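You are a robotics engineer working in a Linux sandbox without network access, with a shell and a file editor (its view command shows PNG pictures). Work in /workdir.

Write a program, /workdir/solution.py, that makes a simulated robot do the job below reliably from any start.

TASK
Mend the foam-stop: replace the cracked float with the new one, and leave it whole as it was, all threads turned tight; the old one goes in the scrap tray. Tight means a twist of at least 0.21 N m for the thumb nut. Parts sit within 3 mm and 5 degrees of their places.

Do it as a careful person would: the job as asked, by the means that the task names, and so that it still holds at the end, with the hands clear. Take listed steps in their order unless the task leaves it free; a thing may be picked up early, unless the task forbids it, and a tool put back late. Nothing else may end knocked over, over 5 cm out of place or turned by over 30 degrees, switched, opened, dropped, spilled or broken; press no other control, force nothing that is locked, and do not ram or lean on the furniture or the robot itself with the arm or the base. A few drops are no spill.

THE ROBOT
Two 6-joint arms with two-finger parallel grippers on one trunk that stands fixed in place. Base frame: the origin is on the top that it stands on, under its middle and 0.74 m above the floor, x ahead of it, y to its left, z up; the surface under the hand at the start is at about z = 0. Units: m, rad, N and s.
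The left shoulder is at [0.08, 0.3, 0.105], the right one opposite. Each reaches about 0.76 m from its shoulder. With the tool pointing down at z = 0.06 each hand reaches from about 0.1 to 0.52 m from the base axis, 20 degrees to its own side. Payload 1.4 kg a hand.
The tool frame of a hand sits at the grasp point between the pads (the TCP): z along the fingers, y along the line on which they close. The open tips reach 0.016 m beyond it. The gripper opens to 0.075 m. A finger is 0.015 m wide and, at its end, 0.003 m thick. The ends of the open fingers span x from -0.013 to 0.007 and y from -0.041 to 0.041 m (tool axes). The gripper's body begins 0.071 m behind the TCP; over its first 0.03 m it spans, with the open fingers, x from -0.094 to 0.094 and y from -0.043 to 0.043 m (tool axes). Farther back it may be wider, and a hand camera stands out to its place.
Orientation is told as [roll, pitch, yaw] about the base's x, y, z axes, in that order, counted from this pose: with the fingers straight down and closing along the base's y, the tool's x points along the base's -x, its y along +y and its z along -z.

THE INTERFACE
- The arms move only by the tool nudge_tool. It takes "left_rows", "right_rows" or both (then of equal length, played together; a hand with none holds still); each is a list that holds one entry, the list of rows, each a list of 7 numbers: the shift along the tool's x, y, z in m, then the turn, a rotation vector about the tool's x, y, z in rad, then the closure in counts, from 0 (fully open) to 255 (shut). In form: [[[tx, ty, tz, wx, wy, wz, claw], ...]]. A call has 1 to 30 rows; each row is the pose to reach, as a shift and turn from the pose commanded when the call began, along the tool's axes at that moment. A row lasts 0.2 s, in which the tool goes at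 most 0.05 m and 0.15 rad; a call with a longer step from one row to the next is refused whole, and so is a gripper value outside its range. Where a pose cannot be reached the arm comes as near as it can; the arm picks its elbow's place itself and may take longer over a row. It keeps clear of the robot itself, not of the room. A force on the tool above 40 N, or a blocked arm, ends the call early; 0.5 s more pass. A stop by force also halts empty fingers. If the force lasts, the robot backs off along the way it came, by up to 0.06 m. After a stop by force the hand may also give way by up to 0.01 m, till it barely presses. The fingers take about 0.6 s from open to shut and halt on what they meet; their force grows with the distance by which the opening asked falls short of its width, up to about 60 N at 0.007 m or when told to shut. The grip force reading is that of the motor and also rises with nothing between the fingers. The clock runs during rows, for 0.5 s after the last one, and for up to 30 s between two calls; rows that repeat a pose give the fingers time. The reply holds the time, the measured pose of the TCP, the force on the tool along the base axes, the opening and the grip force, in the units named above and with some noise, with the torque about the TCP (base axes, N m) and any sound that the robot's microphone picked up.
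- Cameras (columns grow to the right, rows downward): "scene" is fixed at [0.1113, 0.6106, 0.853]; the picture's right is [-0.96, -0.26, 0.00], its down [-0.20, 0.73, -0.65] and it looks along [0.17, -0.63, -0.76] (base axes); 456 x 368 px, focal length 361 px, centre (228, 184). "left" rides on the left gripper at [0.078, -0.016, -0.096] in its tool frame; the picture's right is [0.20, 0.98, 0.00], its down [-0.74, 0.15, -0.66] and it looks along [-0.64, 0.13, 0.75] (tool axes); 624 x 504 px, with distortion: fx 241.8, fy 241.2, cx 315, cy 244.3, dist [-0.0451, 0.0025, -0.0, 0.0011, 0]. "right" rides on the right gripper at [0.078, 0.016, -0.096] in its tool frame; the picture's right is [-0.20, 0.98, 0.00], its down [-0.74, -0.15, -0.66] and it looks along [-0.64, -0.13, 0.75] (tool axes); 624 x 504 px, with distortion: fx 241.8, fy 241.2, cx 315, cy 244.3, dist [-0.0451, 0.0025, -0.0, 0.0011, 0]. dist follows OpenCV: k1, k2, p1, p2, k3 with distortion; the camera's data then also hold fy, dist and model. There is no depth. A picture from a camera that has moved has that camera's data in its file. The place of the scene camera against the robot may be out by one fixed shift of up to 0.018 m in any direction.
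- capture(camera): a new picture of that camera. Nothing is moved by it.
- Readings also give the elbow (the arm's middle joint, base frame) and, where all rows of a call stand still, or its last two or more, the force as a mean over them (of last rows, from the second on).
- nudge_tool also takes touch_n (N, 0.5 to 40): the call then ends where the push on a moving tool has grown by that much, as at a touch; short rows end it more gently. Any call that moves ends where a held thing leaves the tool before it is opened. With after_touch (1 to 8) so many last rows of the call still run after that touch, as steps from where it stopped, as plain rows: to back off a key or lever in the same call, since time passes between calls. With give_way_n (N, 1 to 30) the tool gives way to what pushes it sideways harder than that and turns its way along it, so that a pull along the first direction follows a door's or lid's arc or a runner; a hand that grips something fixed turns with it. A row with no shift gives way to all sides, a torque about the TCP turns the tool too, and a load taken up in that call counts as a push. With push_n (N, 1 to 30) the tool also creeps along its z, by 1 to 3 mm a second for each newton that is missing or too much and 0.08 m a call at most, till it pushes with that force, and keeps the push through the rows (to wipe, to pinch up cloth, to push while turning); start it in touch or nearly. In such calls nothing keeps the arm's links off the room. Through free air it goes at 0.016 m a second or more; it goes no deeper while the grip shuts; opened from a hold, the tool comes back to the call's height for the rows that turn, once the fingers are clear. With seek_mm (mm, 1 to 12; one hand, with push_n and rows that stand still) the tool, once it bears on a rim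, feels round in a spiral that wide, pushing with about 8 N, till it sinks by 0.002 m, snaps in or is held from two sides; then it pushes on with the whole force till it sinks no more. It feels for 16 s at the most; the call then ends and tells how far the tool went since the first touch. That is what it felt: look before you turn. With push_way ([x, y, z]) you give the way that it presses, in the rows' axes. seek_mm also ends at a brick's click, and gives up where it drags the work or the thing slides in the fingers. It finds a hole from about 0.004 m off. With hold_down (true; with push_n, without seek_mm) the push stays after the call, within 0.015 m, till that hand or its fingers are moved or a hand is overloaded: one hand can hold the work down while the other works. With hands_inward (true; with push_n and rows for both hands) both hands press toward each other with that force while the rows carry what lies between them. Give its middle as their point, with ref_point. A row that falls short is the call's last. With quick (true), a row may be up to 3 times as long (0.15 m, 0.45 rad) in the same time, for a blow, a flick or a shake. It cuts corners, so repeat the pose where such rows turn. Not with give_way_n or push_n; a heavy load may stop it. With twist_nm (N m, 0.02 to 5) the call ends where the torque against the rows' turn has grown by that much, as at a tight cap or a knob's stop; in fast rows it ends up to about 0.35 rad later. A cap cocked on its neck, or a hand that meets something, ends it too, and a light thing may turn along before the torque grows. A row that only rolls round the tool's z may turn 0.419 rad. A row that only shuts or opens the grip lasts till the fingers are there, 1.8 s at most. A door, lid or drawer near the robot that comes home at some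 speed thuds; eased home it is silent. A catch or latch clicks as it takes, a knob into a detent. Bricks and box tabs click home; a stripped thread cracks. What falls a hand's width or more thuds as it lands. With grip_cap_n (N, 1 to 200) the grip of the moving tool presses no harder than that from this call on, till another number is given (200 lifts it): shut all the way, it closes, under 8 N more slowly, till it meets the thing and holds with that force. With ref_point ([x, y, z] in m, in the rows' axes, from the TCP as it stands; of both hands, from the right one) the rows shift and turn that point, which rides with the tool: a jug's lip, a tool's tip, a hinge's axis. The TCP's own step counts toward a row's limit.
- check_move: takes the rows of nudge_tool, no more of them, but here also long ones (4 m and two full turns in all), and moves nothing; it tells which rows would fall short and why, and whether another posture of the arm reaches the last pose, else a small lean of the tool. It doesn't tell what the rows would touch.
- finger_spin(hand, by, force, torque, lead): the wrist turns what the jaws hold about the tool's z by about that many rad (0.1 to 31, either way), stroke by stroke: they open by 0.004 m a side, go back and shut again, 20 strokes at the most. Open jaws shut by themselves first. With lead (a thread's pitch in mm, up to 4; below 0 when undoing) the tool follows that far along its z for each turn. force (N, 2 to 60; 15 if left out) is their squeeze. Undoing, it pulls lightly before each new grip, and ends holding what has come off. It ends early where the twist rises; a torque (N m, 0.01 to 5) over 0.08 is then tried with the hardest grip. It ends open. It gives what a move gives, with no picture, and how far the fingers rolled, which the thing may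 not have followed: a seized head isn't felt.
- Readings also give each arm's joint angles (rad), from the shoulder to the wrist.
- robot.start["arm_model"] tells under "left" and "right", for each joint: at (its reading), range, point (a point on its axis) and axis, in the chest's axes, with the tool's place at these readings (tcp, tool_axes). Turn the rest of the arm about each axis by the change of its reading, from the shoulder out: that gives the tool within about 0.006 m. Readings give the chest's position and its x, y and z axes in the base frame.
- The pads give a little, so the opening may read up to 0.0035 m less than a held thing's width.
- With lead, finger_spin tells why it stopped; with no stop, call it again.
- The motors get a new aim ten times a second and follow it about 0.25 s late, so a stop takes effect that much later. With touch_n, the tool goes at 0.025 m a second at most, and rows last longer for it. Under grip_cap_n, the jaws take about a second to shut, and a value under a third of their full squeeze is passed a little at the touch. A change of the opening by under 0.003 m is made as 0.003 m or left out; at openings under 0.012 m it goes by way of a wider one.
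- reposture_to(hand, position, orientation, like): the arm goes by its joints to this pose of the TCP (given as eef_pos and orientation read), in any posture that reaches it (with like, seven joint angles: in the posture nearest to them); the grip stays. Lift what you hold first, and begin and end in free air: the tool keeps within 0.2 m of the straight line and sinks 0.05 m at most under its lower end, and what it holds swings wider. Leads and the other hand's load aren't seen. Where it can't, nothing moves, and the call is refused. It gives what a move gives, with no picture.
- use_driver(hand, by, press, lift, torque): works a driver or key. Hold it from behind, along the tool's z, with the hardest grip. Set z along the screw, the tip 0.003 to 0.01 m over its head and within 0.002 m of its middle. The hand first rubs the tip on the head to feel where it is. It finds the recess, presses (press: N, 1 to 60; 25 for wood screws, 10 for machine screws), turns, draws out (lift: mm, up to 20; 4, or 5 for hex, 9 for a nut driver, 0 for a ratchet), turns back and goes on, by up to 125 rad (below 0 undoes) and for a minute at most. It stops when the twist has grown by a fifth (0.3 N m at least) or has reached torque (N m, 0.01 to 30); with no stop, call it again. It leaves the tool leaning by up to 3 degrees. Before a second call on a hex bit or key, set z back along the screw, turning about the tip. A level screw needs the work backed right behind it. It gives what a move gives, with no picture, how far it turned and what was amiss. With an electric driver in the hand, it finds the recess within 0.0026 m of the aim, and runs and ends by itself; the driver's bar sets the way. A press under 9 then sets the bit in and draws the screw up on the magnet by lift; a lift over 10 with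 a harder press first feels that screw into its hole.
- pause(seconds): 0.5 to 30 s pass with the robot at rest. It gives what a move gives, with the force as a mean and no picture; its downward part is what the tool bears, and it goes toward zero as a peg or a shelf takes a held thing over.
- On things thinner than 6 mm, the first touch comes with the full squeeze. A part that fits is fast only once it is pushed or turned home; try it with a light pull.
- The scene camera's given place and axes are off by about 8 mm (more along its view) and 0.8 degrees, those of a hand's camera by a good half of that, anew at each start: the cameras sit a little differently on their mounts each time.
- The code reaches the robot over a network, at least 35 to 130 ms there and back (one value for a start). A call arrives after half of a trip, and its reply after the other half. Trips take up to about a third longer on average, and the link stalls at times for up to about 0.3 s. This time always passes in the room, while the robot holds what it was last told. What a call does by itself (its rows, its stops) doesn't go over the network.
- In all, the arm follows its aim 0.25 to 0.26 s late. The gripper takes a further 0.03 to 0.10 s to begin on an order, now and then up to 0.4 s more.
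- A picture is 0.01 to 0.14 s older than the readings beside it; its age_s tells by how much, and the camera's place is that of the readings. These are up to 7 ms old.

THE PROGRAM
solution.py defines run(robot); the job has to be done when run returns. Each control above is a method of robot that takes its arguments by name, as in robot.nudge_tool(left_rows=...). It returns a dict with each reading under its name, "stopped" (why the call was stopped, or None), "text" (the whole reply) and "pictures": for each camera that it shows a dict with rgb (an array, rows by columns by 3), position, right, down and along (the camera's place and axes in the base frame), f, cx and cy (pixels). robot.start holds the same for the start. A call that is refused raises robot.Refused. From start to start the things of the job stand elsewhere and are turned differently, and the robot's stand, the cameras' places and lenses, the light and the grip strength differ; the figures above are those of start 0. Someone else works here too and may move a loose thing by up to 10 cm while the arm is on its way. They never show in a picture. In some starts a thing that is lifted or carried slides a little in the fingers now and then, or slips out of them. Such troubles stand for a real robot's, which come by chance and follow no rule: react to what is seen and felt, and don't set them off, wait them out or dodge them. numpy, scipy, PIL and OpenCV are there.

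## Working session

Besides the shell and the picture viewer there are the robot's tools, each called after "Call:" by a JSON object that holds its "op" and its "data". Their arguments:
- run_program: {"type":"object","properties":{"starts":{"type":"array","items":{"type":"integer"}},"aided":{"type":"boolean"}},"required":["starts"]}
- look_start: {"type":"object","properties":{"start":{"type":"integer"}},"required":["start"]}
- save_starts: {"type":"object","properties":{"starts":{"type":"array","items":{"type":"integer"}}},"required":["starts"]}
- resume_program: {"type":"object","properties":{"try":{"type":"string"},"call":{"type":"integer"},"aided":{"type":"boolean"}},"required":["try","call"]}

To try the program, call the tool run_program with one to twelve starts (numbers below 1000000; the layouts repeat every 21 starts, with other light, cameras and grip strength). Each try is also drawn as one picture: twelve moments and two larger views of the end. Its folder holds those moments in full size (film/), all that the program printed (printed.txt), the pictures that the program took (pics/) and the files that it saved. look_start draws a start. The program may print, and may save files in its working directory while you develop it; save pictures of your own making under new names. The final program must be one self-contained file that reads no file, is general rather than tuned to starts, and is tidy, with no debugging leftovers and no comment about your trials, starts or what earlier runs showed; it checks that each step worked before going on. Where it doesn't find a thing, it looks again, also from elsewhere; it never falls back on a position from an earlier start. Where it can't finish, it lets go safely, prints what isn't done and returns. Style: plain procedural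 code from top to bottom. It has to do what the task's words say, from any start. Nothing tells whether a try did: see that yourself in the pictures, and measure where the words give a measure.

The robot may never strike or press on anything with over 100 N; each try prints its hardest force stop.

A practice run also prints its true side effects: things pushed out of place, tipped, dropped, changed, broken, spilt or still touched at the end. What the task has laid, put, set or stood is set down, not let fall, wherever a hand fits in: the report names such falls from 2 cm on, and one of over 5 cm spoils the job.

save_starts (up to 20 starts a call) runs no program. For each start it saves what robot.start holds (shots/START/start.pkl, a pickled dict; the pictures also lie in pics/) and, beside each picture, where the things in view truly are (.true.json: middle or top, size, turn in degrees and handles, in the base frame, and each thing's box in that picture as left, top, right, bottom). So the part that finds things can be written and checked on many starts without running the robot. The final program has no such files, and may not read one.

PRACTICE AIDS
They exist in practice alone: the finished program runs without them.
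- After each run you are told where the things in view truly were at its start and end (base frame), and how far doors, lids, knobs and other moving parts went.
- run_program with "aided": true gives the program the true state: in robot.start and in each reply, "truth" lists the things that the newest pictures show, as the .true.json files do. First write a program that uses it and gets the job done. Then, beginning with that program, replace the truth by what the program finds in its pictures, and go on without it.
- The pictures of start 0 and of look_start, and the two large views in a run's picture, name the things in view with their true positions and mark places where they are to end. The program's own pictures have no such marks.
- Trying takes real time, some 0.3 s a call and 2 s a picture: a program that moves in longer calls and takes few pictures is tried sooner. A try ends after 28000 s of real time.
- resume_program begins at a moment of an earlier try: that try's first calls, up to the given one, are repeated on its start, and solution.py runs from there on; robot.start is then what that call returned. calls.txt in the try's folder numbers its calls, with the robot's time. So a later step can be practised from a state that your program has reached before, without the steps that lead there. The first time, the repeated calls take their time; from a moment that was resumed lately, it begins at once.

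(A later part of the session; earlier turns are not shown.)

```bash
cd /workdir/dev; cat p4_parts.py
```

```text
from p3_arm import *
# ---- cut


# Finding the parts

ROD_TOP = 0.162
COVER_TOP = 0.148
FARTHEST = 0.66
TRAY = np.concatenate([lathe((7, 0), (9, 30), n=16) + [x, y, 0] for x in (-0.056, 0.056) for y in (-0.041, 0.041)])
TRAY_RIM = np.r_[box(range(-60, 61, 10), [-49, 49], [30]), box([-64, 64], range(-45, 46, 10), [30])]
CELLS = np.dstack(np.meshgrid(np.arange(0.2, 0.7, 0.01), np.arange(-0.65, 0.3, 0.01), 0.0, indexing="ij"))

# The top faces that are plain, unlike the undersides: from and to which radius, and how much their light may vary.
PLAIN_TOPS = {"thumb nut": (6, 13, 0.28), "cover": (14, 23, 0.09)}


def new_parts():
    """The loose parts, each with its origin under its middle; sizes in mm. tips are the angles from upright at
    which it can rest, seat is its height on the foam-stop, grips the heights on it at which the pads take it
    (the first when it is upright), tilt the usual lean of the hand, width the opening that holds it and
    aside the heading of the right arm at which it is put down."""
    def part(name, colour, profiles, marks, tips, seat, grips, tilt, width, aside):
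        solids, (radius, height) = [lathe(*profile) for profile in profiles], np.max(sum(profiles, []), 0) / 1000
        shapes = [(X, colour) for X in solids if colour] + [(lathe((r, z), n=96), kind) for r, z, kind in marks]
        return SimpleNamespace(name=name, colour=colour, solid=np.concatenate(solids), shapes=shapes, radius=radius,
                               height=height, tips=np.array(tips) * DEG, seat=seat / 1000, grips=np.array(grips) / 1000,
                               tilt=tilt * DEG, width=width / 1000, aside=aside * DEG, pose=None,
                               mounted=name != "new float")
    barrel = [[(12.5, 0), (16.5, 5), (16.5, 35), (12.5, 40)]]
    bores = [(4.5, 0, "bore"), (4.5, 40, "bore")]
    return [part("thumb nut", "dark", [[(8.9, 0), (8.9, 6)], [(8.9, 6), (15.7, 8), (15.7, 19), (15, 20)]],
                 [(3.2, 0, "bore"), (3.2, 20, "bore")], [0, 180, 90, 52], 154, (15.5, 13, 11, 9), 9, 31, -58),
            part("cover", "blue", [[(21, 0), (28, 7), (28, 21), (25.8, 23)]], [(3.5, 0, "bore"), (3.5, 23, "bore")],
                 [0, 180, 90], 125, (16.5, 13, 10, 8), 15, 55.2, -32),
            part("chamber", None, [[(26.5, 0), (26.5, 90)]], [(26.7, 12, "white"), (26.7, 78, "white")],
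                 [0, 90], 42, (75, 60), 25, 51.8, -5),
            part("old float", "ochre", barrel, bores, [0, 90], 50, (29, 25), 45, 32.2, -5),
            part("new float", "red", barrel, bores, [0, 90], 50, (31, 25), 30, 32, -5)]


def resting(part, p, heading=0.0, tip=0.0):
    """Pose of a part that rests on the surface with its middle over p, tipped toward the heading."""
    R = rot([0, 0, heading]) @ rot([0, tip, 0])
    return frame(p - R[:, 2] * [1, 1, 0] * part.height / 2 - (part.solid @ R[2]).min() * UP, R)


def lie_of(part, P):
    """The place, heading and tip of the resting pose that is nearest to pose P."""
    tip = part.tips[np.argmin(np.abs(part.tips - np.arccos(np.clip(P[2, 2], -1, 1))))]
    return place(P, UP * part.height / 2) * [1, 1, 0], np.arctan2(P[1, 2], P[0, 2]), tip


def spot_of(part):
    return lie_of(part, part.pose)[0]


def is_level(tip):
    """Whether a part that is tipped so rests on one of its ends."""
    return abs(np.sin(tip)) < 0.1


def lies(part, turns):
    """Headings and tips in which a part may rest, with so many headings to a half turn."""
    half = np.arange(turns) * np.pi / turns
    whole = half if len(part.tips) == 2 else np.r_[half, half + np.pi]
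    return [(heading, tip) for tip in part.tips for heading in ([0.0] if is_level(tip) else whole)]


def unit_shapes(job):
    """The foam-stop as it now stands."""
    nut, cover, chamber = job.parts[:3]
    return WHOLE[:3 + chamber.mounted + cover.mounted + nut.mounted]


def unit_guesses(job, view):
    """Poses of the foam-stop, in the camera's frame, that put its lid and its body on two blue patches."""
    patches = [(unit(to_rays(view["pic"], middle(hull))[0]), area) for hull, area in blobs(view, "blue", 150)[:10]]
    axes = view["camera"][:3, :3].T
    for (lid, lid_area), (body, body_area) in permutations(patches, 2):
        across, guesses = unit(np.cross(lid, body)), []
        if abs(across @ axes[:, 2]) > 0.2:
            continue
        for lean in np.arange(-6, 7, 2) * DEG:
            up = rot(across * lean) @ unit(axes[:, 2] - across * (across @ axes[:, 2]))
            far = np.linalg.lstsq(np.c_[lid, -body], 0.117 * up, rcond=None)[0]
            x = unit(np.cross(axes[:, 1], up))
            T = frame(far[0] * lid - 0.14 * up, np.c_[x, np.cross(up, x), up])
            W = view["camera"] @ T
            if far.min() > 0.05 and abs(W[2, 3]) < 0.04 and reach_of(job, "right", W[:3, 3]) < 0.45:
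                if 0.5 < lid_area / (seen_area(view, W, LID) + 1) < 2 and body_area > 0.3 * seen_area(view, W, BODY):
                    guesses.append(T)
        if guesses:
            yield max(guesses, key=lambda T: best_shift(view, T, WHOLE[2:], 8)[1])


def guess_unit(job, view):
    """The foam-stop's pose in the picture of a hand that isn't calibrated yet, or None."""
    plate, fits = [WHOLE[0]] + [(X, None) for X, _ in WHOLE[1:]], []
    for T in unit_guesses(job, view):
        T = fit_pose(view, WHOLE[2:], T, [0.02, 0.02, 0.02, 0.05, 0.05, 0.01], 8)["T"]
        turned = [T @ frame(R=rot([0, 0, a])) for a in np.arange(-90, 90, 6) * DEG]
        for T in sorted(turned, key=lambda T: -best_shift(view, T, plate, 6)[1])[:3]:
            fits.append(fit_pose(view, WHOLE, T, [0.02, 0.02, 0.02, 0.05, 0.05, 0.08], 6))
    fits = [f for f in fits if f["share"] > 0.6 and f["count"] >= 100]
    dbg(view, max(fits, key=lambda f: f["count"]) if fits else {}, "guess unit")
    return max(fits, key=lambda f: f["count"])["T"] if fits else None


def see_unit(job, view):
    """The foam-stop's pose as this very picture shows it, or else as it is known."""
    held = job.held[view["shot"]["hand"]]
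    if held:
        paint(view["pic"], view["tool"] @ held[1], held[0].solid, view["hidden"], 4)
    fit = sight(job, view, "unit", unit_shapes(job), least=60)
    refresh(job, view)
    return view["camera"] @ fit["T"] if fit else unit_pose(job)


def see_held(job, hand, view):
    """Fits the held part in the hand's picture and notes how it lies in the fingers; it may have slid or turned."""
    part, _, taken = job.held[hand]
    P, fits = view["tool"] @ taken, []
    for slid, turn in product((0, 0.006, 0.012, 0.018, 0.024), (0.015, 0.08)):
        fit = fit_pose(view, part.shapes, P @ frame(-slid * UP), [0.003, 0.0005, 0.004, 0.01, turn, 1e-4], 16)
        fits.append((fit, 0.1 * (turn > 0.05) + 0.04 * (slid > 0) + min(0.1, 4000 * gap(P, fit["T"])[0] ** 2)))
    most = max(fit["count"] for fit, _ in fits) + 1
    fit = max(fits, key=lambda f: (f[0]["share"] + f[0]["count"] / most) / 2 - f[1])[0]
    dbg(view, fit, "held " + part.name)
    log("     in hand", gap(P, fit["T"]) * [1e3, 1e3, 1e3, 57.3, 57.3, 57.3], round(fit["share"], 2), fit["count"])
    if fit["share"] > 0.45 and fit["count"] >= 25:
        job.held[hand] = (part, inv(view["tool"]) @ fit["T"], taken)


def off_plate(job, P):
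    """How far places on the table are from the foam-stop's plate."""
    return np.linalg.norm(np.maximum(np.abs(place(inv(unit_pose(job)), P)) - PLATE.max(0), 0)[..., :2], axis=-1)


def table_view(job, view):
    """The view with the foam-stop and whatever the hand holds marked as hidden, and its plate as table."""
    hidden, held = refresh(job, view)["hidden"].copy(), job.held[view["shot"]["hand"]]
    U = inv(view["camera"]) @ unit_pose(job)
    for X, _ in WHOLE[1:]:
        paint(view["pic"], U, X, hidden, 3)
    if held:
        paint(view["pic"], view["tool"] @ held[1], held[0].solid, hidden, 8)
    wood = paint(view["pic"], U, PLATE, view["maps"]["wood"].copy(), 2)
    return dict(view, hidden=hidden, maps=dict(view["maps"], wood=wood))


def map_walls(job, view):
    """Notes where most pictures show the table covered by something large and pale, such as the leaflet,
    and takes that for a wall which leans away from the robot."""
    uv = pixels_of(view, CELLS)
    seen = in_sight(table_view(job, view), uv) & (off_plate(job, CELLS) > 0.01)
    brown = sample(view["maps"]["brown"], uv)
    if seen.any():
        job.votes = job.votes + seen * np.where(brown < 0.7 * np.percentile(brown[seen], 90), 1.0, -2.0)
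    wall = cv2.morphologyEx(np.uint8(job.votes > 0), cv2.MORPH_CLOSE, np.ones((5, 5), np.uint8))
    wall = cv2.morphologyEx(wall, cv2.MORPH_OPEN, np.ones((7, 7), np.uint8)) > 0
    tops = np.minimum(0.0275 * np.cumsum(wall, 0), 0.27)
    job.walls = np.dstack([CELLS[..., :2], np.full(wall.shape, 0.01), tops])[:, ::2][wall[:, ::2]]


def bareness(job, view, p, radius):
    """The share of the table round p that shows nothing but its own colour, as far as it is in sight."""
    view, grid = table_view(job, view), np.linspace(-1, 1, 21)
    uv = pixels_of(view, p + radius * np.array([[x, y, 0] for x in grid for y in grid if x * x + y * y <= 1]))
    log("     bare", p * 1000, in_sight(view, uv).mean(), mean_of(view, "wood", uv), mean_of(view, "red", uv), mean_of(view, "ochre", uv))
    return 1.0 if in_sight(view, uv).mean() < 0.2 else mean_of(view, "wood", uv) - mean_of(view, "red", uv)


def mean_of(view, colour, uv):
    uv = uv[in_sight(view, uv)]
    return sample(view["maps"][colour], uv[None]).mean() if len(uv) else 0.0


def within(uv):
    """Pixels that lie inside an outline."""
    return np.concatenate([uv + k * (uv.mean(0) - uv) for k in (0.2, 0.4, 0.6)])


def bore_score(view, T, part):
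    """Above 0 where the picture has a dark spot at the bore that faces the camera, below 0 where it has none."""
    for X, kind in part.shapes:
        if kind == "bore" and facing_eye(T, X) > 0.3:
            inner, outer = (mean_of(view, "light", to_pixels(view["pic"], place(T, X * [k, k, 1]))) for k in (0.4, 1.7))
            return np.clip(outer - inner, -0.1, 0.4) - 0.12 if inner else 0.0
    return 0.0


def unevenness(view, T, part):
    """Above 0 where the picture shows a step on what should be the part's plain top."""
    inner, outer, most = PLAIN_TOPS[part.name]
    rings = lathe(*[(r, part.height * 1000) for r in np.linspace(inner, outer, 10)], n=24)
    uv = to_pixels(view["pic"], place(T, rings)).reshape(10, 24, 2)
    spans = np.ptp(sample(view["maps"]["light"], uv), axis=0)[in_sight(view, uv).all(0)]
    most *= max(1.0, np.linalg.norm(T[:3, 3]) / 0.2)
    return np.clip(np.median(spans) / most - 1, 0, 1.5) if len(spans) else 0.0


def far_from(view, p):
    return np.linalg.norm(view["camera"][:3, 3] - p)


def fit_resting(view, part, P, seek):
    """Fits a part that rests near pose P. Returns how well it fits (0: not at all) and its pose."""
    tip = lie_of(part, P)[2]
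    doubt = [0.008, 0.008, 0.001] + ([0.01, 0.01, 1e-4] if is_level(tip) else [0.03, 0.03, 0.25])
    for reach in (seek, 0):
        axes = np.kron(np.eye(2), P[:3, :3].T)
        fit = fit_pose(view, part.shapes, inv(view["camera"]) @ P, axes @ np.diag(doubt) ** 2 @ axes.T, reach)
        F = view["camera"] @ fit["T"]
        P = resting(part, *lie_of(part, F))
        if fit["share"] < 0.25 or is_level(tip):
            break
    off = place(F, UP * part.height / 2) - place(P, UP * part.height / 2)
    FITS.append((fit, tip, off))
    _, uv, n = outline(view["pic"], fit["T"], part.solid)
    if fit["count"] < 22 or abs(off[2]) > 0.007 or in_picture(view, uv).mean() < 0.8:
        return 0.0, None
    inside = within(uv)
    scores = np.array([np.sqrt(len(line)) * (line.mean() - 0.4) for line in fit["lines"]])
    if part.colour:
        scores = np.sqrt(fit["count"] / fit["share"]) * (fit["share"] - 0.4) + 6 * bore_score(view, fit["T"], part)
        scores -= 4 * unevenness(view, fit["T"], part) if tip == 0 and part.name in PLAIN_TOPS else 0
        right = fit["share"] > 0.52 and mean_of(view, part.colour, inside) > (0.72 if part.colour == "dark" else 0.15)
    elif is_level(tip) and np.linalg.norm(fit["T"][:3, 3]) < 0.4:
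        right, scores = mean_of(view, "dark", inside) < 0.55 and scores.max() > 2, np.maximum(scores, 0)
    else:
        right = mean_of(view, "dark", inside) < 0.55 and scores.min() > 0.3 and scores.sum() > 2.5
    if not right or mean_of(view, "wood", uv + 5 * n) < 0.4:
        return 0.0, None
    return scores.sum() - 0.3 * (len(part.tips) > 2 and not is_level(tip)), P


def blob_guesses(job, view, part):
    """Resting poses that put the part on a patch of its colour."""
    done = []
    for hull, area in sum((blobs(view, part.colour, 70, level) for level in (0.55, 0.3, 0.8)), []):
        p = at_height(view, middle(hull), part.height / 2)[0] * [1, 1, 0]
        if reach_of(job, view["shot"]["hand"], p) > FARTHEST or any(np.linalg.norm(p - o) < 0.005 for o in done):
            continue
        if not 0.45 < area / (seen_area(view, resting(part, p), part.solid) + 1) < 1.6:
            continue
        done.append(p)
        scored = []
        for heading, tip in lies(part, 6):
            z = place(resting(part, p, heading, tip), part.solid)[:, 2].mean()
            P = resting(part, at_height(view, middle(hull), z)[0] * [1, 1, 0], heading, tip)
            scored.append((best_shift(view, inv(view["camera"]) @ P, part.shapes[:-2], 4)[1], tip, P))
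        for tip in part.tips:
            yield from [s[2] for s in sorted(scored, key=lambda s: -s[0]) if s[1] == tip][:3]


def places_round(p, reach, spacing):
    grid = np.arange(-reach, reach + spacing / 2, spacing)
    return p * [1, 1, 0] + np.dstack(np.meshgrid(grid, grid, 0.0)).reshape(-1, 3)


def along_circles(view, lines, spots, X, circles):
    """For each spot, the mean of a map along each of so many circles whose points X lie round it."""
    uv = pixels_of(view, spots[:, None] + X)
    return (sample(lines, uv) * in_sight(view, uv)).reshape(len(spots), circles, -1).mean(2)


def ring_guesses(job, view, part):
    """Poses in which the chamber lies on its side with its white rings on thin bright lines."""
    lines = np.clip(thin_lines(view["maps"]["white"], 7) - 0.15, 0, 0.4) * (view["hidden"] == 0)
    lines = cv2.GaussianBlur(cv2.dilate(lines, np.ones((3, 3), np.uint8)), (0, 0), 1.5)
    spots = places_round(foot_of(job, view["shot"]["hand"]), FARTHEST, 0.004)
    uv = pixels_of(view, spots + 0.03 * UP)
    busy = sample(cv2.blur(lines, (41, 41)), uv.reshape(round(len(uv) ** 0.5), -1, 2)).ravel()
    spots = spots[in_sight(view, uv) & (reach_of(job, view["shot"]["hand"], spots) < FARTHEST) & (busy > 0.002)][:30000]
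    rings, found = lathe(*[(26.7, z) for z in (12, 78, 4, 22, 68, 86)], n=14), []
    for heading, tip in lies(part, 14)[1:] if len(spots) else []:
        seen = along_circles(view, lines, spots, place(resting(part, np.zeros(3), heading, tip), rings), 6)
        score = seen[:, :2].mean(1) + seen[:, :2].min(1) - 2 * seen[:, 2:].mean(1)
        for _ in range(3):
            found.append((score.max(), resting(part, spots[np.argmax(score)], heading, tip)))
            score[np.linalg.norm(spots - spots[np.argmax(score)], axis=1) < 0.02] = 0
    return [P for score, P in sorted(found, key=lambda f: -f[0])[:10] if score > 0.03]


def spot_standing(view, part):
    """The pose in which a picture shows the clear chamber standing, or None. In any light its two rings and its rim
    are thin circles with nothing beside them, and the table looks greyer through it."""
    grey, light = view["maps"]["grey"], 2.5 * view["maps"]["light"]
    lines = sum(np.minimum(thin_lines(m, width), 0.25) for m, width in [(grey, 9), (light, 5), (-light, 5)])
    circles = lathe(*[(26.7, z) for z in (12, 78, 2, 22, 68, 84)], (16, 90), (33, 90), (24.5, 90), n=24)
    weights = np.array([2, 2, -1, -1, -1, -1, -1, -1, 2]) / 6
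    spots = places_round(view["camera"][:3, 3], 0.34, 0.004)
    spots = spots[in_picture(view, pixels_of(view, spots)) & in_sight(view, pixels_of(view, spots + part.height * UP))]
    if not len(spots):
        return None
    rough, found = along_circles(view, cv2.GaussianBlur(lines, (0, 0), 1.0), spots, circles, 9) @ weights, []
    for _ in range(4):
        near = places_round(spots[np.argmax(rough)], 0.004, 0.001)
        scores = along_circles(view, lines, near, circles, 9) @ weights
        p = near[np.argmax(scores)]
        rough[np.linalg.norm(spots - p, axis=1) < 0.02] = -1
        _, uv, n = outline(view["pic"], inv(view["camera"]) @ frame(p), part.solid)
        if mean_of(view, "wood", uv + 5 * n) > 0.45 and mean_of(view, "wood", within(uv)) > 0.6:
            greyer = np.clip(np.subtract(*sample(grey, np.stack([uv - 4 * n, uv + 5 * n]))), -0.1, 0.15).mean()
            expected = part.pose is not None and np.linalg.norm(p - part.pose[:3, 3]) < 0.01
            found.append((scores.max() + greyer + 0.04 * expected, frame(p)))
    log("     standing", [(round(float(s), 3), np.round(P[:2, 3], 3)) for s, P in found])
    return max([(0.17, None)] + found, key=lambda f: f[0])[1]


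def spot_part(job, view, part):
    """The pose in which a picture shows a part resting on the table, or None."""
    view = table_view(job, view)
    if part.name in ("new float", "chamber") and job.tray is not None:
        paint(view["pic"], inv(view["camera"]) @ job.tray, TRAY, view["hidden"], 6)
    elif part.name == "old float" and job.tray is not None:
        view["maps"]["ochre"] = np.maximum(view["maps"]["ochre"], tray_contents(job, view))
    standing = spot_standing(view, part) if part.name == "chamber" else None
    if standing is not None:
        return standing
    FITS.clear()
    guesses = (blob_guesses if part.colour else ring_guesses)(job, view, part)
    fits = [fit_resting(view, part, P, 6 if far_from(view, P[:3, 3]) > 0.22 else 10) for P in guesses]
    if part.pose is not None:
        score, P = fit_resting(view, part, part.pose, 14)
        fits.append((score + 0.5 * (P is not None), P))
    dbg(view, max([f[0] for f in FITS], key=lambda f: f["share"] * np.sqrt(f["count"]), default={}), part.name)
    return max([(1.7 if part.colour == "dark" else 0.5, None)] + fits, key=lambda f: f[0])[1]


def spot_on_cover(job, view, nut):
    """The place on the cover at which a picture shows the thumb nut beside the rod, or None."""
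    top = place(unit_pose(job), COVER_TOP * UP)
    guesses = [inv(view["camera"]) @ resting(nut, top + rot(angle * UP) @ [0.017, 0, 0], *lie)
               for angle in np.arange(0, 360, 30) * DEG for lie in lies(nut, 3)]
    T = max(guesses, key=lambda T: best_shift(view, T, nut.shapes[:-2], 6)[1])
    fit = fit_pose(view, nut.shapes, T, [0.003] * 3 + [0.1] * 3, 6)
    dbg(view, fit, "on cover")
    off = lie_of(nut, view["camera"] @ fit["T"])[0] - top * [1, 1, 0]
    inside = within(outline(view["pic"], fit["T"], nut.solid)[1])
    log("  on cover", off * 1000, mean_of(view, "dark", inside), mean_of(view, "blue", inside))
    there = mean_of(view, "dark", inside) > 0.7 and mean_of(view, "blue", inside) < 0.5
    return top + off if there and np.linalg.norm(off) > 0.007 else None


def tray_contents(job, view):
    """A map that is high where something brownish lies within the tray's red."""
    inner = TRAY[TRAY[:, 2] > 0.01] * [0.93, 0.91, 1]
    mask = paint(view["pic"], inv(view["camera"]) @ job.tray, inner, np.zeros_like(view["hidden"]))
    return mask * (1 - view["maps"]["red"]) * (view["maps"]["tan"] > 0.5) * (view["hidden"] == 0)


def lies_in_tray(job, view, part):
    """Whether a picture shows something of the part's size and colour in the tray."""
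    area = cv2.morphologyEx(np.uint8(tray_contents(job, view) > 0.5), cv2.MORPH_OPEN, np.ones((5, 5), np.uint8)).sum()
    log("  in tray", area, seen_area(view, job.tray, part.solid))
    return area > 0.25 * seen_area(view, job.tray, part.solid)


def spot_tray(job, view):
    """The scrap tray's pose as a picture shows it, or None."""
    view = table_view(job, view)
    for hull, area in blobs(view, "red", 800):
        centre, _, angle = cv2.minAreaRect(at_height(view, hull, 0.02)[:, :2].astype(np.float32))
        p = np.r_[centre, 0]
        if reach_of(job, "left", p) > 0.6 or not 0.4 < area / (seen_area(view, frame(p), TRAY) + 1) < 1.6:
            continue
        fits = [fit_pose(view, [(TRAY, "red")], inv(view["camera"]) @ frame(p, rot([0, 0, (angle + a) * DEG])),
                         [0.02, 0.02, 0.003, 0.02, 0.02, 0.3], 12) for a in (0, 90, 30, 60, 120, 150)]
        fit = max(fits, key=lambda f: f["count"])
        dbg(view, fit, "tray")
        if fit["share"] > 0.5 and fit["count"] >= 40:
            return view["camera"] @ fit["T"]
    return None
```

```bash
cd /workdir/dev; sed -n 1,460p p5_job.py
```

```text
from p4_parts import *
# ---- cut


# Getting about the table

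SLIDE = 0.02
PAD = 0.005
ROOM = 0.026
THREAD_TURNS = 6.0
STROKE = 1.9
LEAST_TWIST = 0.21
WANTED_TWIST = 0.36
OTHER = {"left": "right", "right": "left"}
INNER = {"left": 0.33, "right": 0.23}
BETWEEN_HANDS = np.array([0.3, 0.03, 0.0])

# Views that calibrate an arm on the foam-stop: height, tilt, distance back and roll of the hand.
VIEWS = {"right": [(0.21, 22, 0.05, 0), (0.15, 30, 0.08, 0), (0.14, 8, 0.07, -30), (0.2, 15, 0.03, 40),
                   (0.195, 10, 0, -40), (0.195, 10, 0, 0)],
         "left": [(0.19, 15, 0.15, 0), (0.15, 30, 0.11, 25), (0.15, 30, 0.11, -25)]}

# Places from which a hand looks over the table: heading, reach and, to look along its own foot, a roll.
LOOKOUTS = {"right": [(h, 0.18) for h in (95, 60, 20, -20, -60, -100)] + [(h, 0.29) for h in (65, 10, -30, -70)]
            + [(-55, 0.24, -80), (50, 0.25, 80)],
            "left": [(h, 0.19) for h in (-95, -60, -20, 20, 60)] + [(h, 0.29) for h in (-45, -5, 35)] + [(-76, 0.42)]}

# Points all over the gripper's body, its camera and the wrist, in the tool's frame.
PALM = np.concatenate([box(np.linspace(x0, x1, 2 + (x1 - x0) // 17), np.linspace(-y, y, 2 + y // 9), [z])
                       for z, x0, x1, y in [(-64, -94, 30, 45), (-70, -25, 20, 70), (-85, 30, 70, 45),
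                                            (-110, -94, 102, 45), (-160, -90, 0, 40), (-210, -90, 0, 40)]])


class Lost(Exception):
    """The part in hand has left the fingers."""


class Blocked(GiveUp):
    """A hand didn't get to where it was sent."""


def lose(job, hand, part, p):
    job.held[hand], job.fell = None, p * [1, 1, 0]
    part.mounted, part.pose = False, resting(part, job.fell)
    raise Lost(part)


def check_held(job, hand):
    if job.held[hand] and abs(job.reply[hand + "_opening"] - job.gripped) > 0.005:
        state(job, hand, "LOST " + job.held[hand][0].name)
        extra(job)
        lose(job, hand, job.held[hand][0], held_pose(job, hand)[:3, 3])


def hand_points(opening):
    o = min(opening, 0.075) * 500
    return np.concatenate([PALM] + [box([x0, x1], [-o - y, -o, o, o + y], [z])
                                    for z, x0, x1, y in [(16, -9, 6, 3), (-8, -14, 7, 8), (-35, -19, 12, 18)]])


def posts(job, skip=None):
    """Upright cylinders round the foam-stop, the tray's rim and the parts on the table: x, y, radius and top."""
    U = unit_pose(job)
    found = [(U[:3, 3], 0.032, 0.05), (U[:3, 3], 0.016, ROD_TOP)]
    found += [(place(U, [0, y, 0]), 0.012, 0.032) for y in (-0.055, -0.04, 0.04, 0.055)]
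    found += [] if job.tray is None else [(p, 0.01, 0.03) for p in place(job.tray, TRAY_RIM)]
    for part in job.parts:
        if part.mounted:
            found.append((U[:3, 3], part.radius, part.seat + part.height))
        elif part.pose is not None and part is not skip:
            top = place(part.pose, part.solid)[:, 2].max()
            found += [(place(part.pose, k * part.height * UP), part.radius, top) for k in (0.2, 0.5, 0.8)]
    return np.array([[p[0], p[1], r, top] for p, r, top in found])


def walls_near(job, p):
    return job.walls[np.linalg.norm(job.walls[:, :2] - p[:2], axis=1) < 0.2]


def clearance(P, things):
    """How far the points stay from the cylinders."""
    aside = np.linalg.norm(P[:, None, :2] - things[:, :2], axis=2) - things[:, 2]
    return np.maximum(aside, P[:, 2:] - things[:, 3]).min(initial=1.0)


def lift_over(P, things):
    """How much higher the points have to be to pass over the cylinders."""
    near = np.linalg.norm(P[:, None, :2] - things[:, :2], axis=2) < things[:, 2] + 0.02
    return (things[:, 3] + 0.012 - P[:, 2:])[near].max(initial=-1.0)


def leaned(job, hand, T):
    """The pose, leaned away from the arm's foot as far as the wrist needs to reach it."""
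    across = unit(np.cross(T[:3, 3] - foot_of(job, hand), UP))
    for lean in np.arange(0, 50, 2) * DEG:
        L = frame(T[:3, 3], rot(across * lean) @ T[:3, :3])
        if reachable(job, hand, frame(0.001 * UP) @ L):
            return L
    return T


def raised(T, z):
    return frame([0, 0, z - T[2, 3]]) @ T


def drawn_in(job, hand, T, by):
    """The pose, shifted toward the arm's foot."""
    return frame(unit(foot_of(job, hand) - T[:3, 3] * [1, 1, 0]) * by) @ T


def polar(job, hand, heading, reach, z=0.0):
    return foot_of(job, hand) + [reach * np.cos(heading), reach * np.sin(heading), z]


def wrap(angle, whole=2 * np.pi):
    return (angle + whole / 2) % whole - whole / 2


def through(job, hand, stops, pace):
    return [T for start, goal in zip(stops, stops[1:]) for T in path(job, hand, start, goal, pace)]


def safe_heights(job, hand, way):
    """For each pose the height at which the hand and its load pass over the things on the table, and by how much
    that is too low for the walls. The right hand carries a part low, but leaves it room to slide in the fingers."""
    held, things, heights, short = job.held[hand], posts(job), [], 0.0
    low = held and hand == "right"
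    X = hand_points(held[0].width if held else 0.075)
    for T in way:
        P = np.r_[place(T, X), place(T @ held[1], held[0].solid[::4]) - SLIDE * UP] if held else place(T, X)
        lift = max((0.02 if low else 0.112) - P[:, 2].min(), lift_over(P, things), -1.0 if low else 0.0)
        wall = lift_over(P[::3], walls_near(job, T[:3, 3]))
        heights.append(T[2, 3] + max(lift, min(wall, 0.2 - T[2, 3])))
        short = max(short, wall - lift)
    heights = np.max([heights, heights[1:] + heights[-1:], heights[:1] + heights[:-1]], 0)
    return np.minimum(np.maximum.accumulate(heights), np.maximum.accumulate(heights[::-1])[::-1]), short


def route(job, hand, goal):
    """Poses that lead over everything on the table to the goal, nearer to the arm's foot where a wall is in the way."""
    here = tool(job, hand)
    inner = [drawn_in(job, hand, T, max(0.0, reach_of(job, hand, T[:3, 3]) - INNER[hand])) for T in (here, goal)]
    ways = [[here] + through(job, hand, stops, 0.02) for stops in ([here, goal], [here, *inner, goal])]
    direct, round_about = (safe_heights(job, hand, way) for way in ways)
    way, heights = (ways[1], round_about[0]) if direct[1] > round_about[1] + 0.02 else (ways[0], direct[0])
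    stops = [here]
    for T in [raised(T, z) for T, z in zip(way, heights) if len(ways[0]) > 2]:
        if np.linalg.norm(gap(stops[-1], T) * [1, 1, 1, 0.1, 0.1, 0.1]) > 0.004:
            stops.append(T)
    return through(job, hand, [here] + [leaned(job, hand, T) for T in through(job, hand, stops + [goal], 0.026)], 0.035)


def arrived(job, hand, goal):
    check_held(job, hand)
    return np.linalg.norm(gap(tool(job, hand), goal)[:3]) < 0.012


def follow(job, hand, plan, claw=None):
    """Goes along the poses that plan() gives and makes sure that the hand got to the last with what it holds.
    Where it has run into something, it backs off the way it came; where the robot itself is in the way, it draws in."""
    for _ in range(3):
        poses = plan()
        for first in range(0, len(poses), 28):
            send(job, hand, rows_to(job, hand, poses[first:first + 28], claw))
            last = poses[:first + 28][-1]
            if not arrived(job, hand, last) or np.linalg.norm(gap(tool(job, hand), last)[3:]) > 0.025:
                break
        if arrived(job, hand, poses[-1]):
            return
        state(job, hand, "SHORT of %s" % (poses[-1][:3, 3] * 1000))
        extra(job)
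        if np.linalg.norm(job.reply[hand + "_force"]) > 6 or np.linalg.norm(job.reply[hand + "_moment"]) > 0.2:
            here = np.argmin([np.linalg.norm(T[:3, 3] - tool(job, hand)[:3, 3]) for T in poses])
            move(job, hand, leaned(job, hand, frame(0.015 * UP) @ poses[max(0, here - 2)]))
            break
        if "would meet" in job.reply["text"] and reach_of(job, hand, tool(job, hand)[:3, 3]) > INNER[hand] + 0.05:
            move(job, hand, drawn_in(job, hand, tool(job, hand), 0.05))
    raise Blocked("the %s hand can't get to where it has to go" % hand)


def go(job, hand, goal, pace=0.03):
    """Goes straight through free air to the goal."""
    follow(job, hand, lambda: path(job, hand, tool(job, hand), leaned(job, hand, goal), pace))


def travel(job, hand, goal, claw=None):
    """Goes over the things on the table to the goal."""
    work_with(job, hand)
    follow(job, hand, lambda: route(job, hand, goal), claw)


def park(job, hand):
    travel(job, hand, facing(job, hand, polar(job, hand, -0.6 if hand == "right" else 0.0, 0.24, 0.2), 18 * DEG))


def work_with(job, hand):
    """Takes the other hand out of the way."""
    if job.busy != hand:
        park(job, job.busy)
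        job.busy = hand


def feel(job, hand, goal, near=0.003):
    """Goes up or down gently till the hand is near the goal or is held back; returns the height still to go."""
    for _ in range(5):
        before = tool(job, hand)[2, 3]
        move(job, hand, goal, pace=0.005, touch_n=6)
        state(job, hand, "feel %.1f" % (goal[2, 3] * 1000))
        check_held(job, hand)
        now = tool(job, hand)[2, 3]
        if abs(goal[2, 3] - now) < near or abs(now - before) < 0.003:
            break
    return abs(goal[2, 3] - now)


def survey(job, hand):
    view = look(job, hand)
    map_walls(job, view)
    return view


def lookout_pose(job, hand, heading, reach, roll=0):
    return facing(job, hand, polar(job, hand, heading * DEG, reach, 0.21), 16 * DEG, roll=roll * DEG)


def lookout(job, hand, *where):
    travel(job, hand, lookout_pose(job, hand, *where))
    return survey(job, hand)


def find_unit(job):
    """Looks round for the foam-stop with the right hand's camera."""
    for heading, reach in [(25, 0.19), (50, 0.19), (0, 0.19), (35, 0.15), (-30, 0.19), (30, 0.25), (-60, 0.19)]:
        go(job, "right", lookout_pose(job, "right", heading, reach))
        view = look(job, "right")
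        sight_fingers(job, view)
        T = guess_unit(job, view)
        if T is not None:
            U = view["camera"] @ T
            job.unit = frame([U[0, 3], U[1, 3], 0], rot([0, 0, np.arctan2(U[1, 0], U[0, 0])]))
            if sight(job, view, "unit", WHOLE, start=T):
                return
    raise GiveUp("the foam-stop wasn't found")


def learn_arm(job, hand):
    """Looks at the foam-stop from several sides to learn where this hand truly is."""
    good, job.busy = 0, hand
    for z, tilt, back, roll in VIEWS[hand] * 2:
        go(job, hand, facing(job, hand, unit_pose(job)[:3, 3] + z * UP, tilt * DEG, back, roll=roll * DEG))
        view = look(job, hand)
        sight_fingers(job, view)
        good += sight(job, view, "unit", WHOLE, least=60) is not None
        if good == len(VIEWS[hand]):
            break
    log(hand, 'unit', unit_pose(job)[:3, 3] * 1000, 'dq', job.fix[SLOT[hand]][:6] / DEG, 'cam', job.fix[SLOT[hand]][6:9] * 1000)
    if good < 3:
        raise GiveUp("the %s hand's camera can't make out the foam-stop" % hand)
    for view in job.views:
        map_walls(job, view)


def lookout_for(job, p):
    """The place from which a hand sees a place on the table best; none sees what is close to its own foot."""
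    reach = {hand: reach_of(job, hand, p) for hand in OTHER}
    hand = min(OTHER, key=lambda hand: reach[hand] + 0.15 * (hand != job.busy) + (reach[hand] < 0.13))
    return hand, np.clip(heading_to(job, hand, p) / DEG, -100, 100), np.clip(reach[hand] - 0.06, 0.17, 0.33)


def search(job, part, near, views=()):
    """Looks for a part on the table, in the given pictures and then from the lookouts that are nearest to a place.
    What is seen from afar has to be seen a second time."""
    def distance(where):
        hand, heading, reach = where[:3]
        return np.linalg.norm(polar(job, hand, heading * DEG, reach + 0.06) - near) + 0.15 * (hand != job.busy)
    lookouts = sorted([(hand, *where) for hand in LOOKOUTS for where in LOOKOUTS[hand]], key=distance)
    queue, seen = list(views) + [lookout_for(job, near)] + lookouts, []
    while queue:
        try:
            view = queue.pop(0) if isinstance(queue[0], dict) else lookout(job, *queue.pop(0))
        except Blocked:
            continue
        P = spot_part(job, view, part)
        if P is None or min(reach_of(job, hand, P[:3, 3]) for hand in OTHER) < 0.09:
            continue
        p = lie_of(part, P)[0]
        log("  sighted", part.name, p * 1000, np.array(lie_of(part, P)[1:]) / DEG, "%.2f" % np.linalg.norm(view["camera"][:3, 3] - p))
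        tr(job, part)
        if far_from(view, p) < 0.26 or any(np.linalg.norm(p - o) < 0.02 for o in seen):
            part.pose = P
            return True
        seen.append(p)
        if len(seen) < 6:
            queue.insert(0, lookout_for(job, p))
    return False


def find_part(job, part, near, views=()):
    if not search(job, part, near, views):
        raise GiveUp("the %s wasn't found" % part.name)


def find_tray(job):
    for heading, reach in [(0, 0.24), (-25, 0.26), (25, 0.26), (0, 0.32), (50, 0.26), (0, 0.18), (-45, 0.2)]:
        view = lookout(job, "left", heading, reach)
        job.tray = spot_tray(job, view)
        if job.tray is not None:
            return view
    raise GiveUp("the scrap tray wasn't found")


# Taking parts up and setting them down

def upright(job, hand, p):
    """Pose of an upright part at p, with its x along the hand's heading."""
    return frame(p, rot([0, 0, heading_to(job, hand, p)]))


def grip_pose(P, height, heading, tilt, depth=PAD):
    """Tool pose that has the point at this height on a part between its pads, this far beyond the TCP."""
    return aim(place(P, height * UP), heading, tilt) @ frame(-depth * UP)


def holding(job, hand, P):
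    """Tool pose at which the part in the hand has pose P."""
    return P @ inv(job.held[hand][1])


def carrying(job, hand, p):
    return holding(job, hand, upright(job, hand, p))


def held_pose(job, hand):
    return tool(job, hand) @ job.held[hand][1]


def held_tip(job, hand):
    """The quarter turns from upright that the part in the hand is nearest to, as an angle."""
    P = held_pose(job, hand)
    return np.round(np.arctan2(-P[2, 0], P[2, 2]) / (np.pi / 2)) * np.pi / 2


def take_hold(job, hand, part, P):
    """Notes that the fingers hold the part that has pose P."""
    G = inv(tool(job, hand)) @ P
    G[1, 3] = 0
    job.held[hand], job.gripped = (part, G, G), job.reply[hand + "_opening"]
    part.pose, part.mounted = None, False


def grasp(job, hand, part, P):
    """Shuts the fingers on a part that has pose P; tells whether they hold it."""
    opening = set_claw(job, hand, 255, grip_cap_n=25)
    state(job, hand, "shut on " + part.name)
    if abs(opening - part.width) > 0.004:
        open_to(job, hand, part.width + ROOM)
        return False
    take_hold(job, hand, part, P)
    return True


def release(job, hand):
    part, job.held[hand] = job.held[hand][0], None
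    open_to(job, hand, part.width + 0.018)


def can_visit(job, hand, T):
    """Whether the hand can come down to a pose on the table, with a little to spare, without running into its arm."""
    inward = drawn_in(job, hand, T, 0.008)
    if not (reachable(job, hand, frame(0.012 * UP) @ T) and reachable(job, hand, inward)):
        return False
    above = path(job, hand, tool(job, hand), raised(T, max(0.13, T[2, 3])), 0.1)
    poses = [leaned(job, hand, pose) for pose in above[::-3][::-1] + [frame(0.04 * UP) @ T]] + [inward]
    reply = job.robot.check_move(**{hand + "_rows": [rows_to(job, hand, poses)]})
    log("     check", T[:3, 3] * 1000, T[:3, 2], len(poses), reply["text"][:200])
    return not reply.get(hand + " hand would fall short")


def over_table(T):
    """How far the fingertips and the gripper's body stay above the table."""
    heights = place(T, hand_points(0.05))[:, 2]
    return min(heights[len(PALM):].min(), heights[:len(PALM)].min() - 0.003)


def ways_to_take(job, hand, part, wanted):
    """Cost, heading, tip and tilt for each way to take a part from the table, and the tip that the part is to
    get. wanted tells that this is the hand which is to have it; the right hand has to have it upright."""
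    p, heading, tip = lie_of(part, part.pose)
    radial = heading_to(job, hand, p)
    if is_level(tip):
        sides = product(radial + np.arange(-120, 121, 15) * DEG, (tip, -tip) if tip else (tip,))
    elif len(part.tips) == 2:
        sides = product((heading, heading + np.pi), (tip, -tip))
    else:
        sides = [(heading, tip), (heading + np.pi, -tip)]
    for heading, tip in sides:
        turn = abs(wrap(heading - radial))
        if turn > 125 * DEG:
            continue
        if wanted and hand == "right" and tip == 0:
            yield turn, heading, tip, part.tilt, None
        elif wanted and hand == "right":
            after = np.sign(tip) * np.pi / 2 * (abs(tip) > 2)
            for tilt in np.arange(-52, 61, 4) * DEG:
                if -52 * DEG <= tilt + tip - after <= 60 * DEG:
                    yield 3 + 0.3 * turn + 0.3 * max(abs(tilt), abs(tilt + tip - after)), heading, tip, tilt, after
        after = None if wanted and hand == "left" else tip
        for tilt in np.array([10, 0, 25, -15, 40, -30, 52]) * DEG:
            yield 6 + 0.5 * turn + 2 * abs(tilt - 8 * DEG), heading, tip, tilt, after


def choose_grip(job, hand, part, wanted):
    """The best way to take a part from the table: its pose, the tool's pose and the tip that it is to get.
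    Grips that have failed before come last."""
    work_with(job, hand)
    p, things, choices = spot_of(part), posts(job, part), []
    X = np.r_[hand_points(part.width + ROOM), hand_points(part.width + ROOM / 4)[len(PALM):]]
    for cost, heading, tip, tilt, after in ways_to_take(job, hand, part, wanted):
        P = resting(part, p, heading, tip)
        then = resting(part, p, heading, tip if after is None else after) @ inv(P)
        for depth, height in product(np.arange(PAD, 0.0125, 0.001), part.grips[1:] if tip else part.grips[:1]):
            T = grip_pose(P, height, heading, tilt, depth)
            above = min(over_table(T), over_table(then @ T))
            if above > (0.004 if after not in (None, tip) else 0.002):
                break
        body, room = clearance(place(T, PALM), things), clearance(place(T, X), things)
        if above > 0 and body > 0.003 and room > -0.004:
            cost += 150 * max(0, 0.02 - room) + 1000 * max(0, -room) + 200 * max(0, 0.004 - above) + 30 * depth
            cost += 60 * np.clip(0.01 - clearance(place(T, X[::2]), walls_near(job, p)), 0, 0.1)
            cost += 4 * sum(np.linalg.norm(gap(T, other) * [20, 20, 20, 1, 1, 1]) < 0.5 for other in job.failed)
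            choices.append((cost, P, T, after))
    choices = (c for c in sorted(choices, key=lambda c: c[0]) if can_visit(job, hand, c[2]))
    return next(choices, None)


def take_from_table(job, hand, part, P, T):
    """Takes a part that is thought to have pose P with the tool at T, after a close look; tells whether it worked."""
    before, claw = lie_of(part, part.pose), claw_for(part.width + ROOM)
    travel(job, hand, frame(0.04 * UP) @ T, claw)
    find_part(job, part, before[0], [survey(job, hand)])
    p, heading, tip = lie_of(part, part.pose)
    turn = 0.0 if is_level(tip) else wrap(heading - before[1], np.pi * (1 + (len(part.tips) > 2)))
    if tip != before[2] or abs(turn) > 0.3 or np.linalg.norm(p - before[0]) > 0.015:
        return False
    P, T = (frame(p, rot(turn * UP)) @ frame(-before[0]) @ pose for pose in (P, T))
    if tool(job, hand)[2, 3] > T[2, 3] + 0.06:
        travel(job, hand, frame(0.04 * UP) @ T, claw)
    settle(job, hand, leaned(job, hand, frame(0.025 * UP) @ T), tolerance=0.003, tries=2)
    if feel(job, hand, T) > 0.007:
        return False
    settle(job, hand, T, tolerance=0.0015, tries=2, touch_n=6)
    return grasp(job, hand, part, P)


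def make_room(job, part):
    """Moves the part that is nearest to one which no hand can take."""
    others = [other for other in job.parts if other is not part and other.pose is not None]
    other = min(others, key=lambda other: np.linalg.norm(spot_of(other) - spot_of(part)), default=None)
    if other is None or np.linalg.norm(spot_of(other) - spot_of(part)) > 0.16:
        raise GiveUp("the %s is where no hand can take it" % part.name)
```

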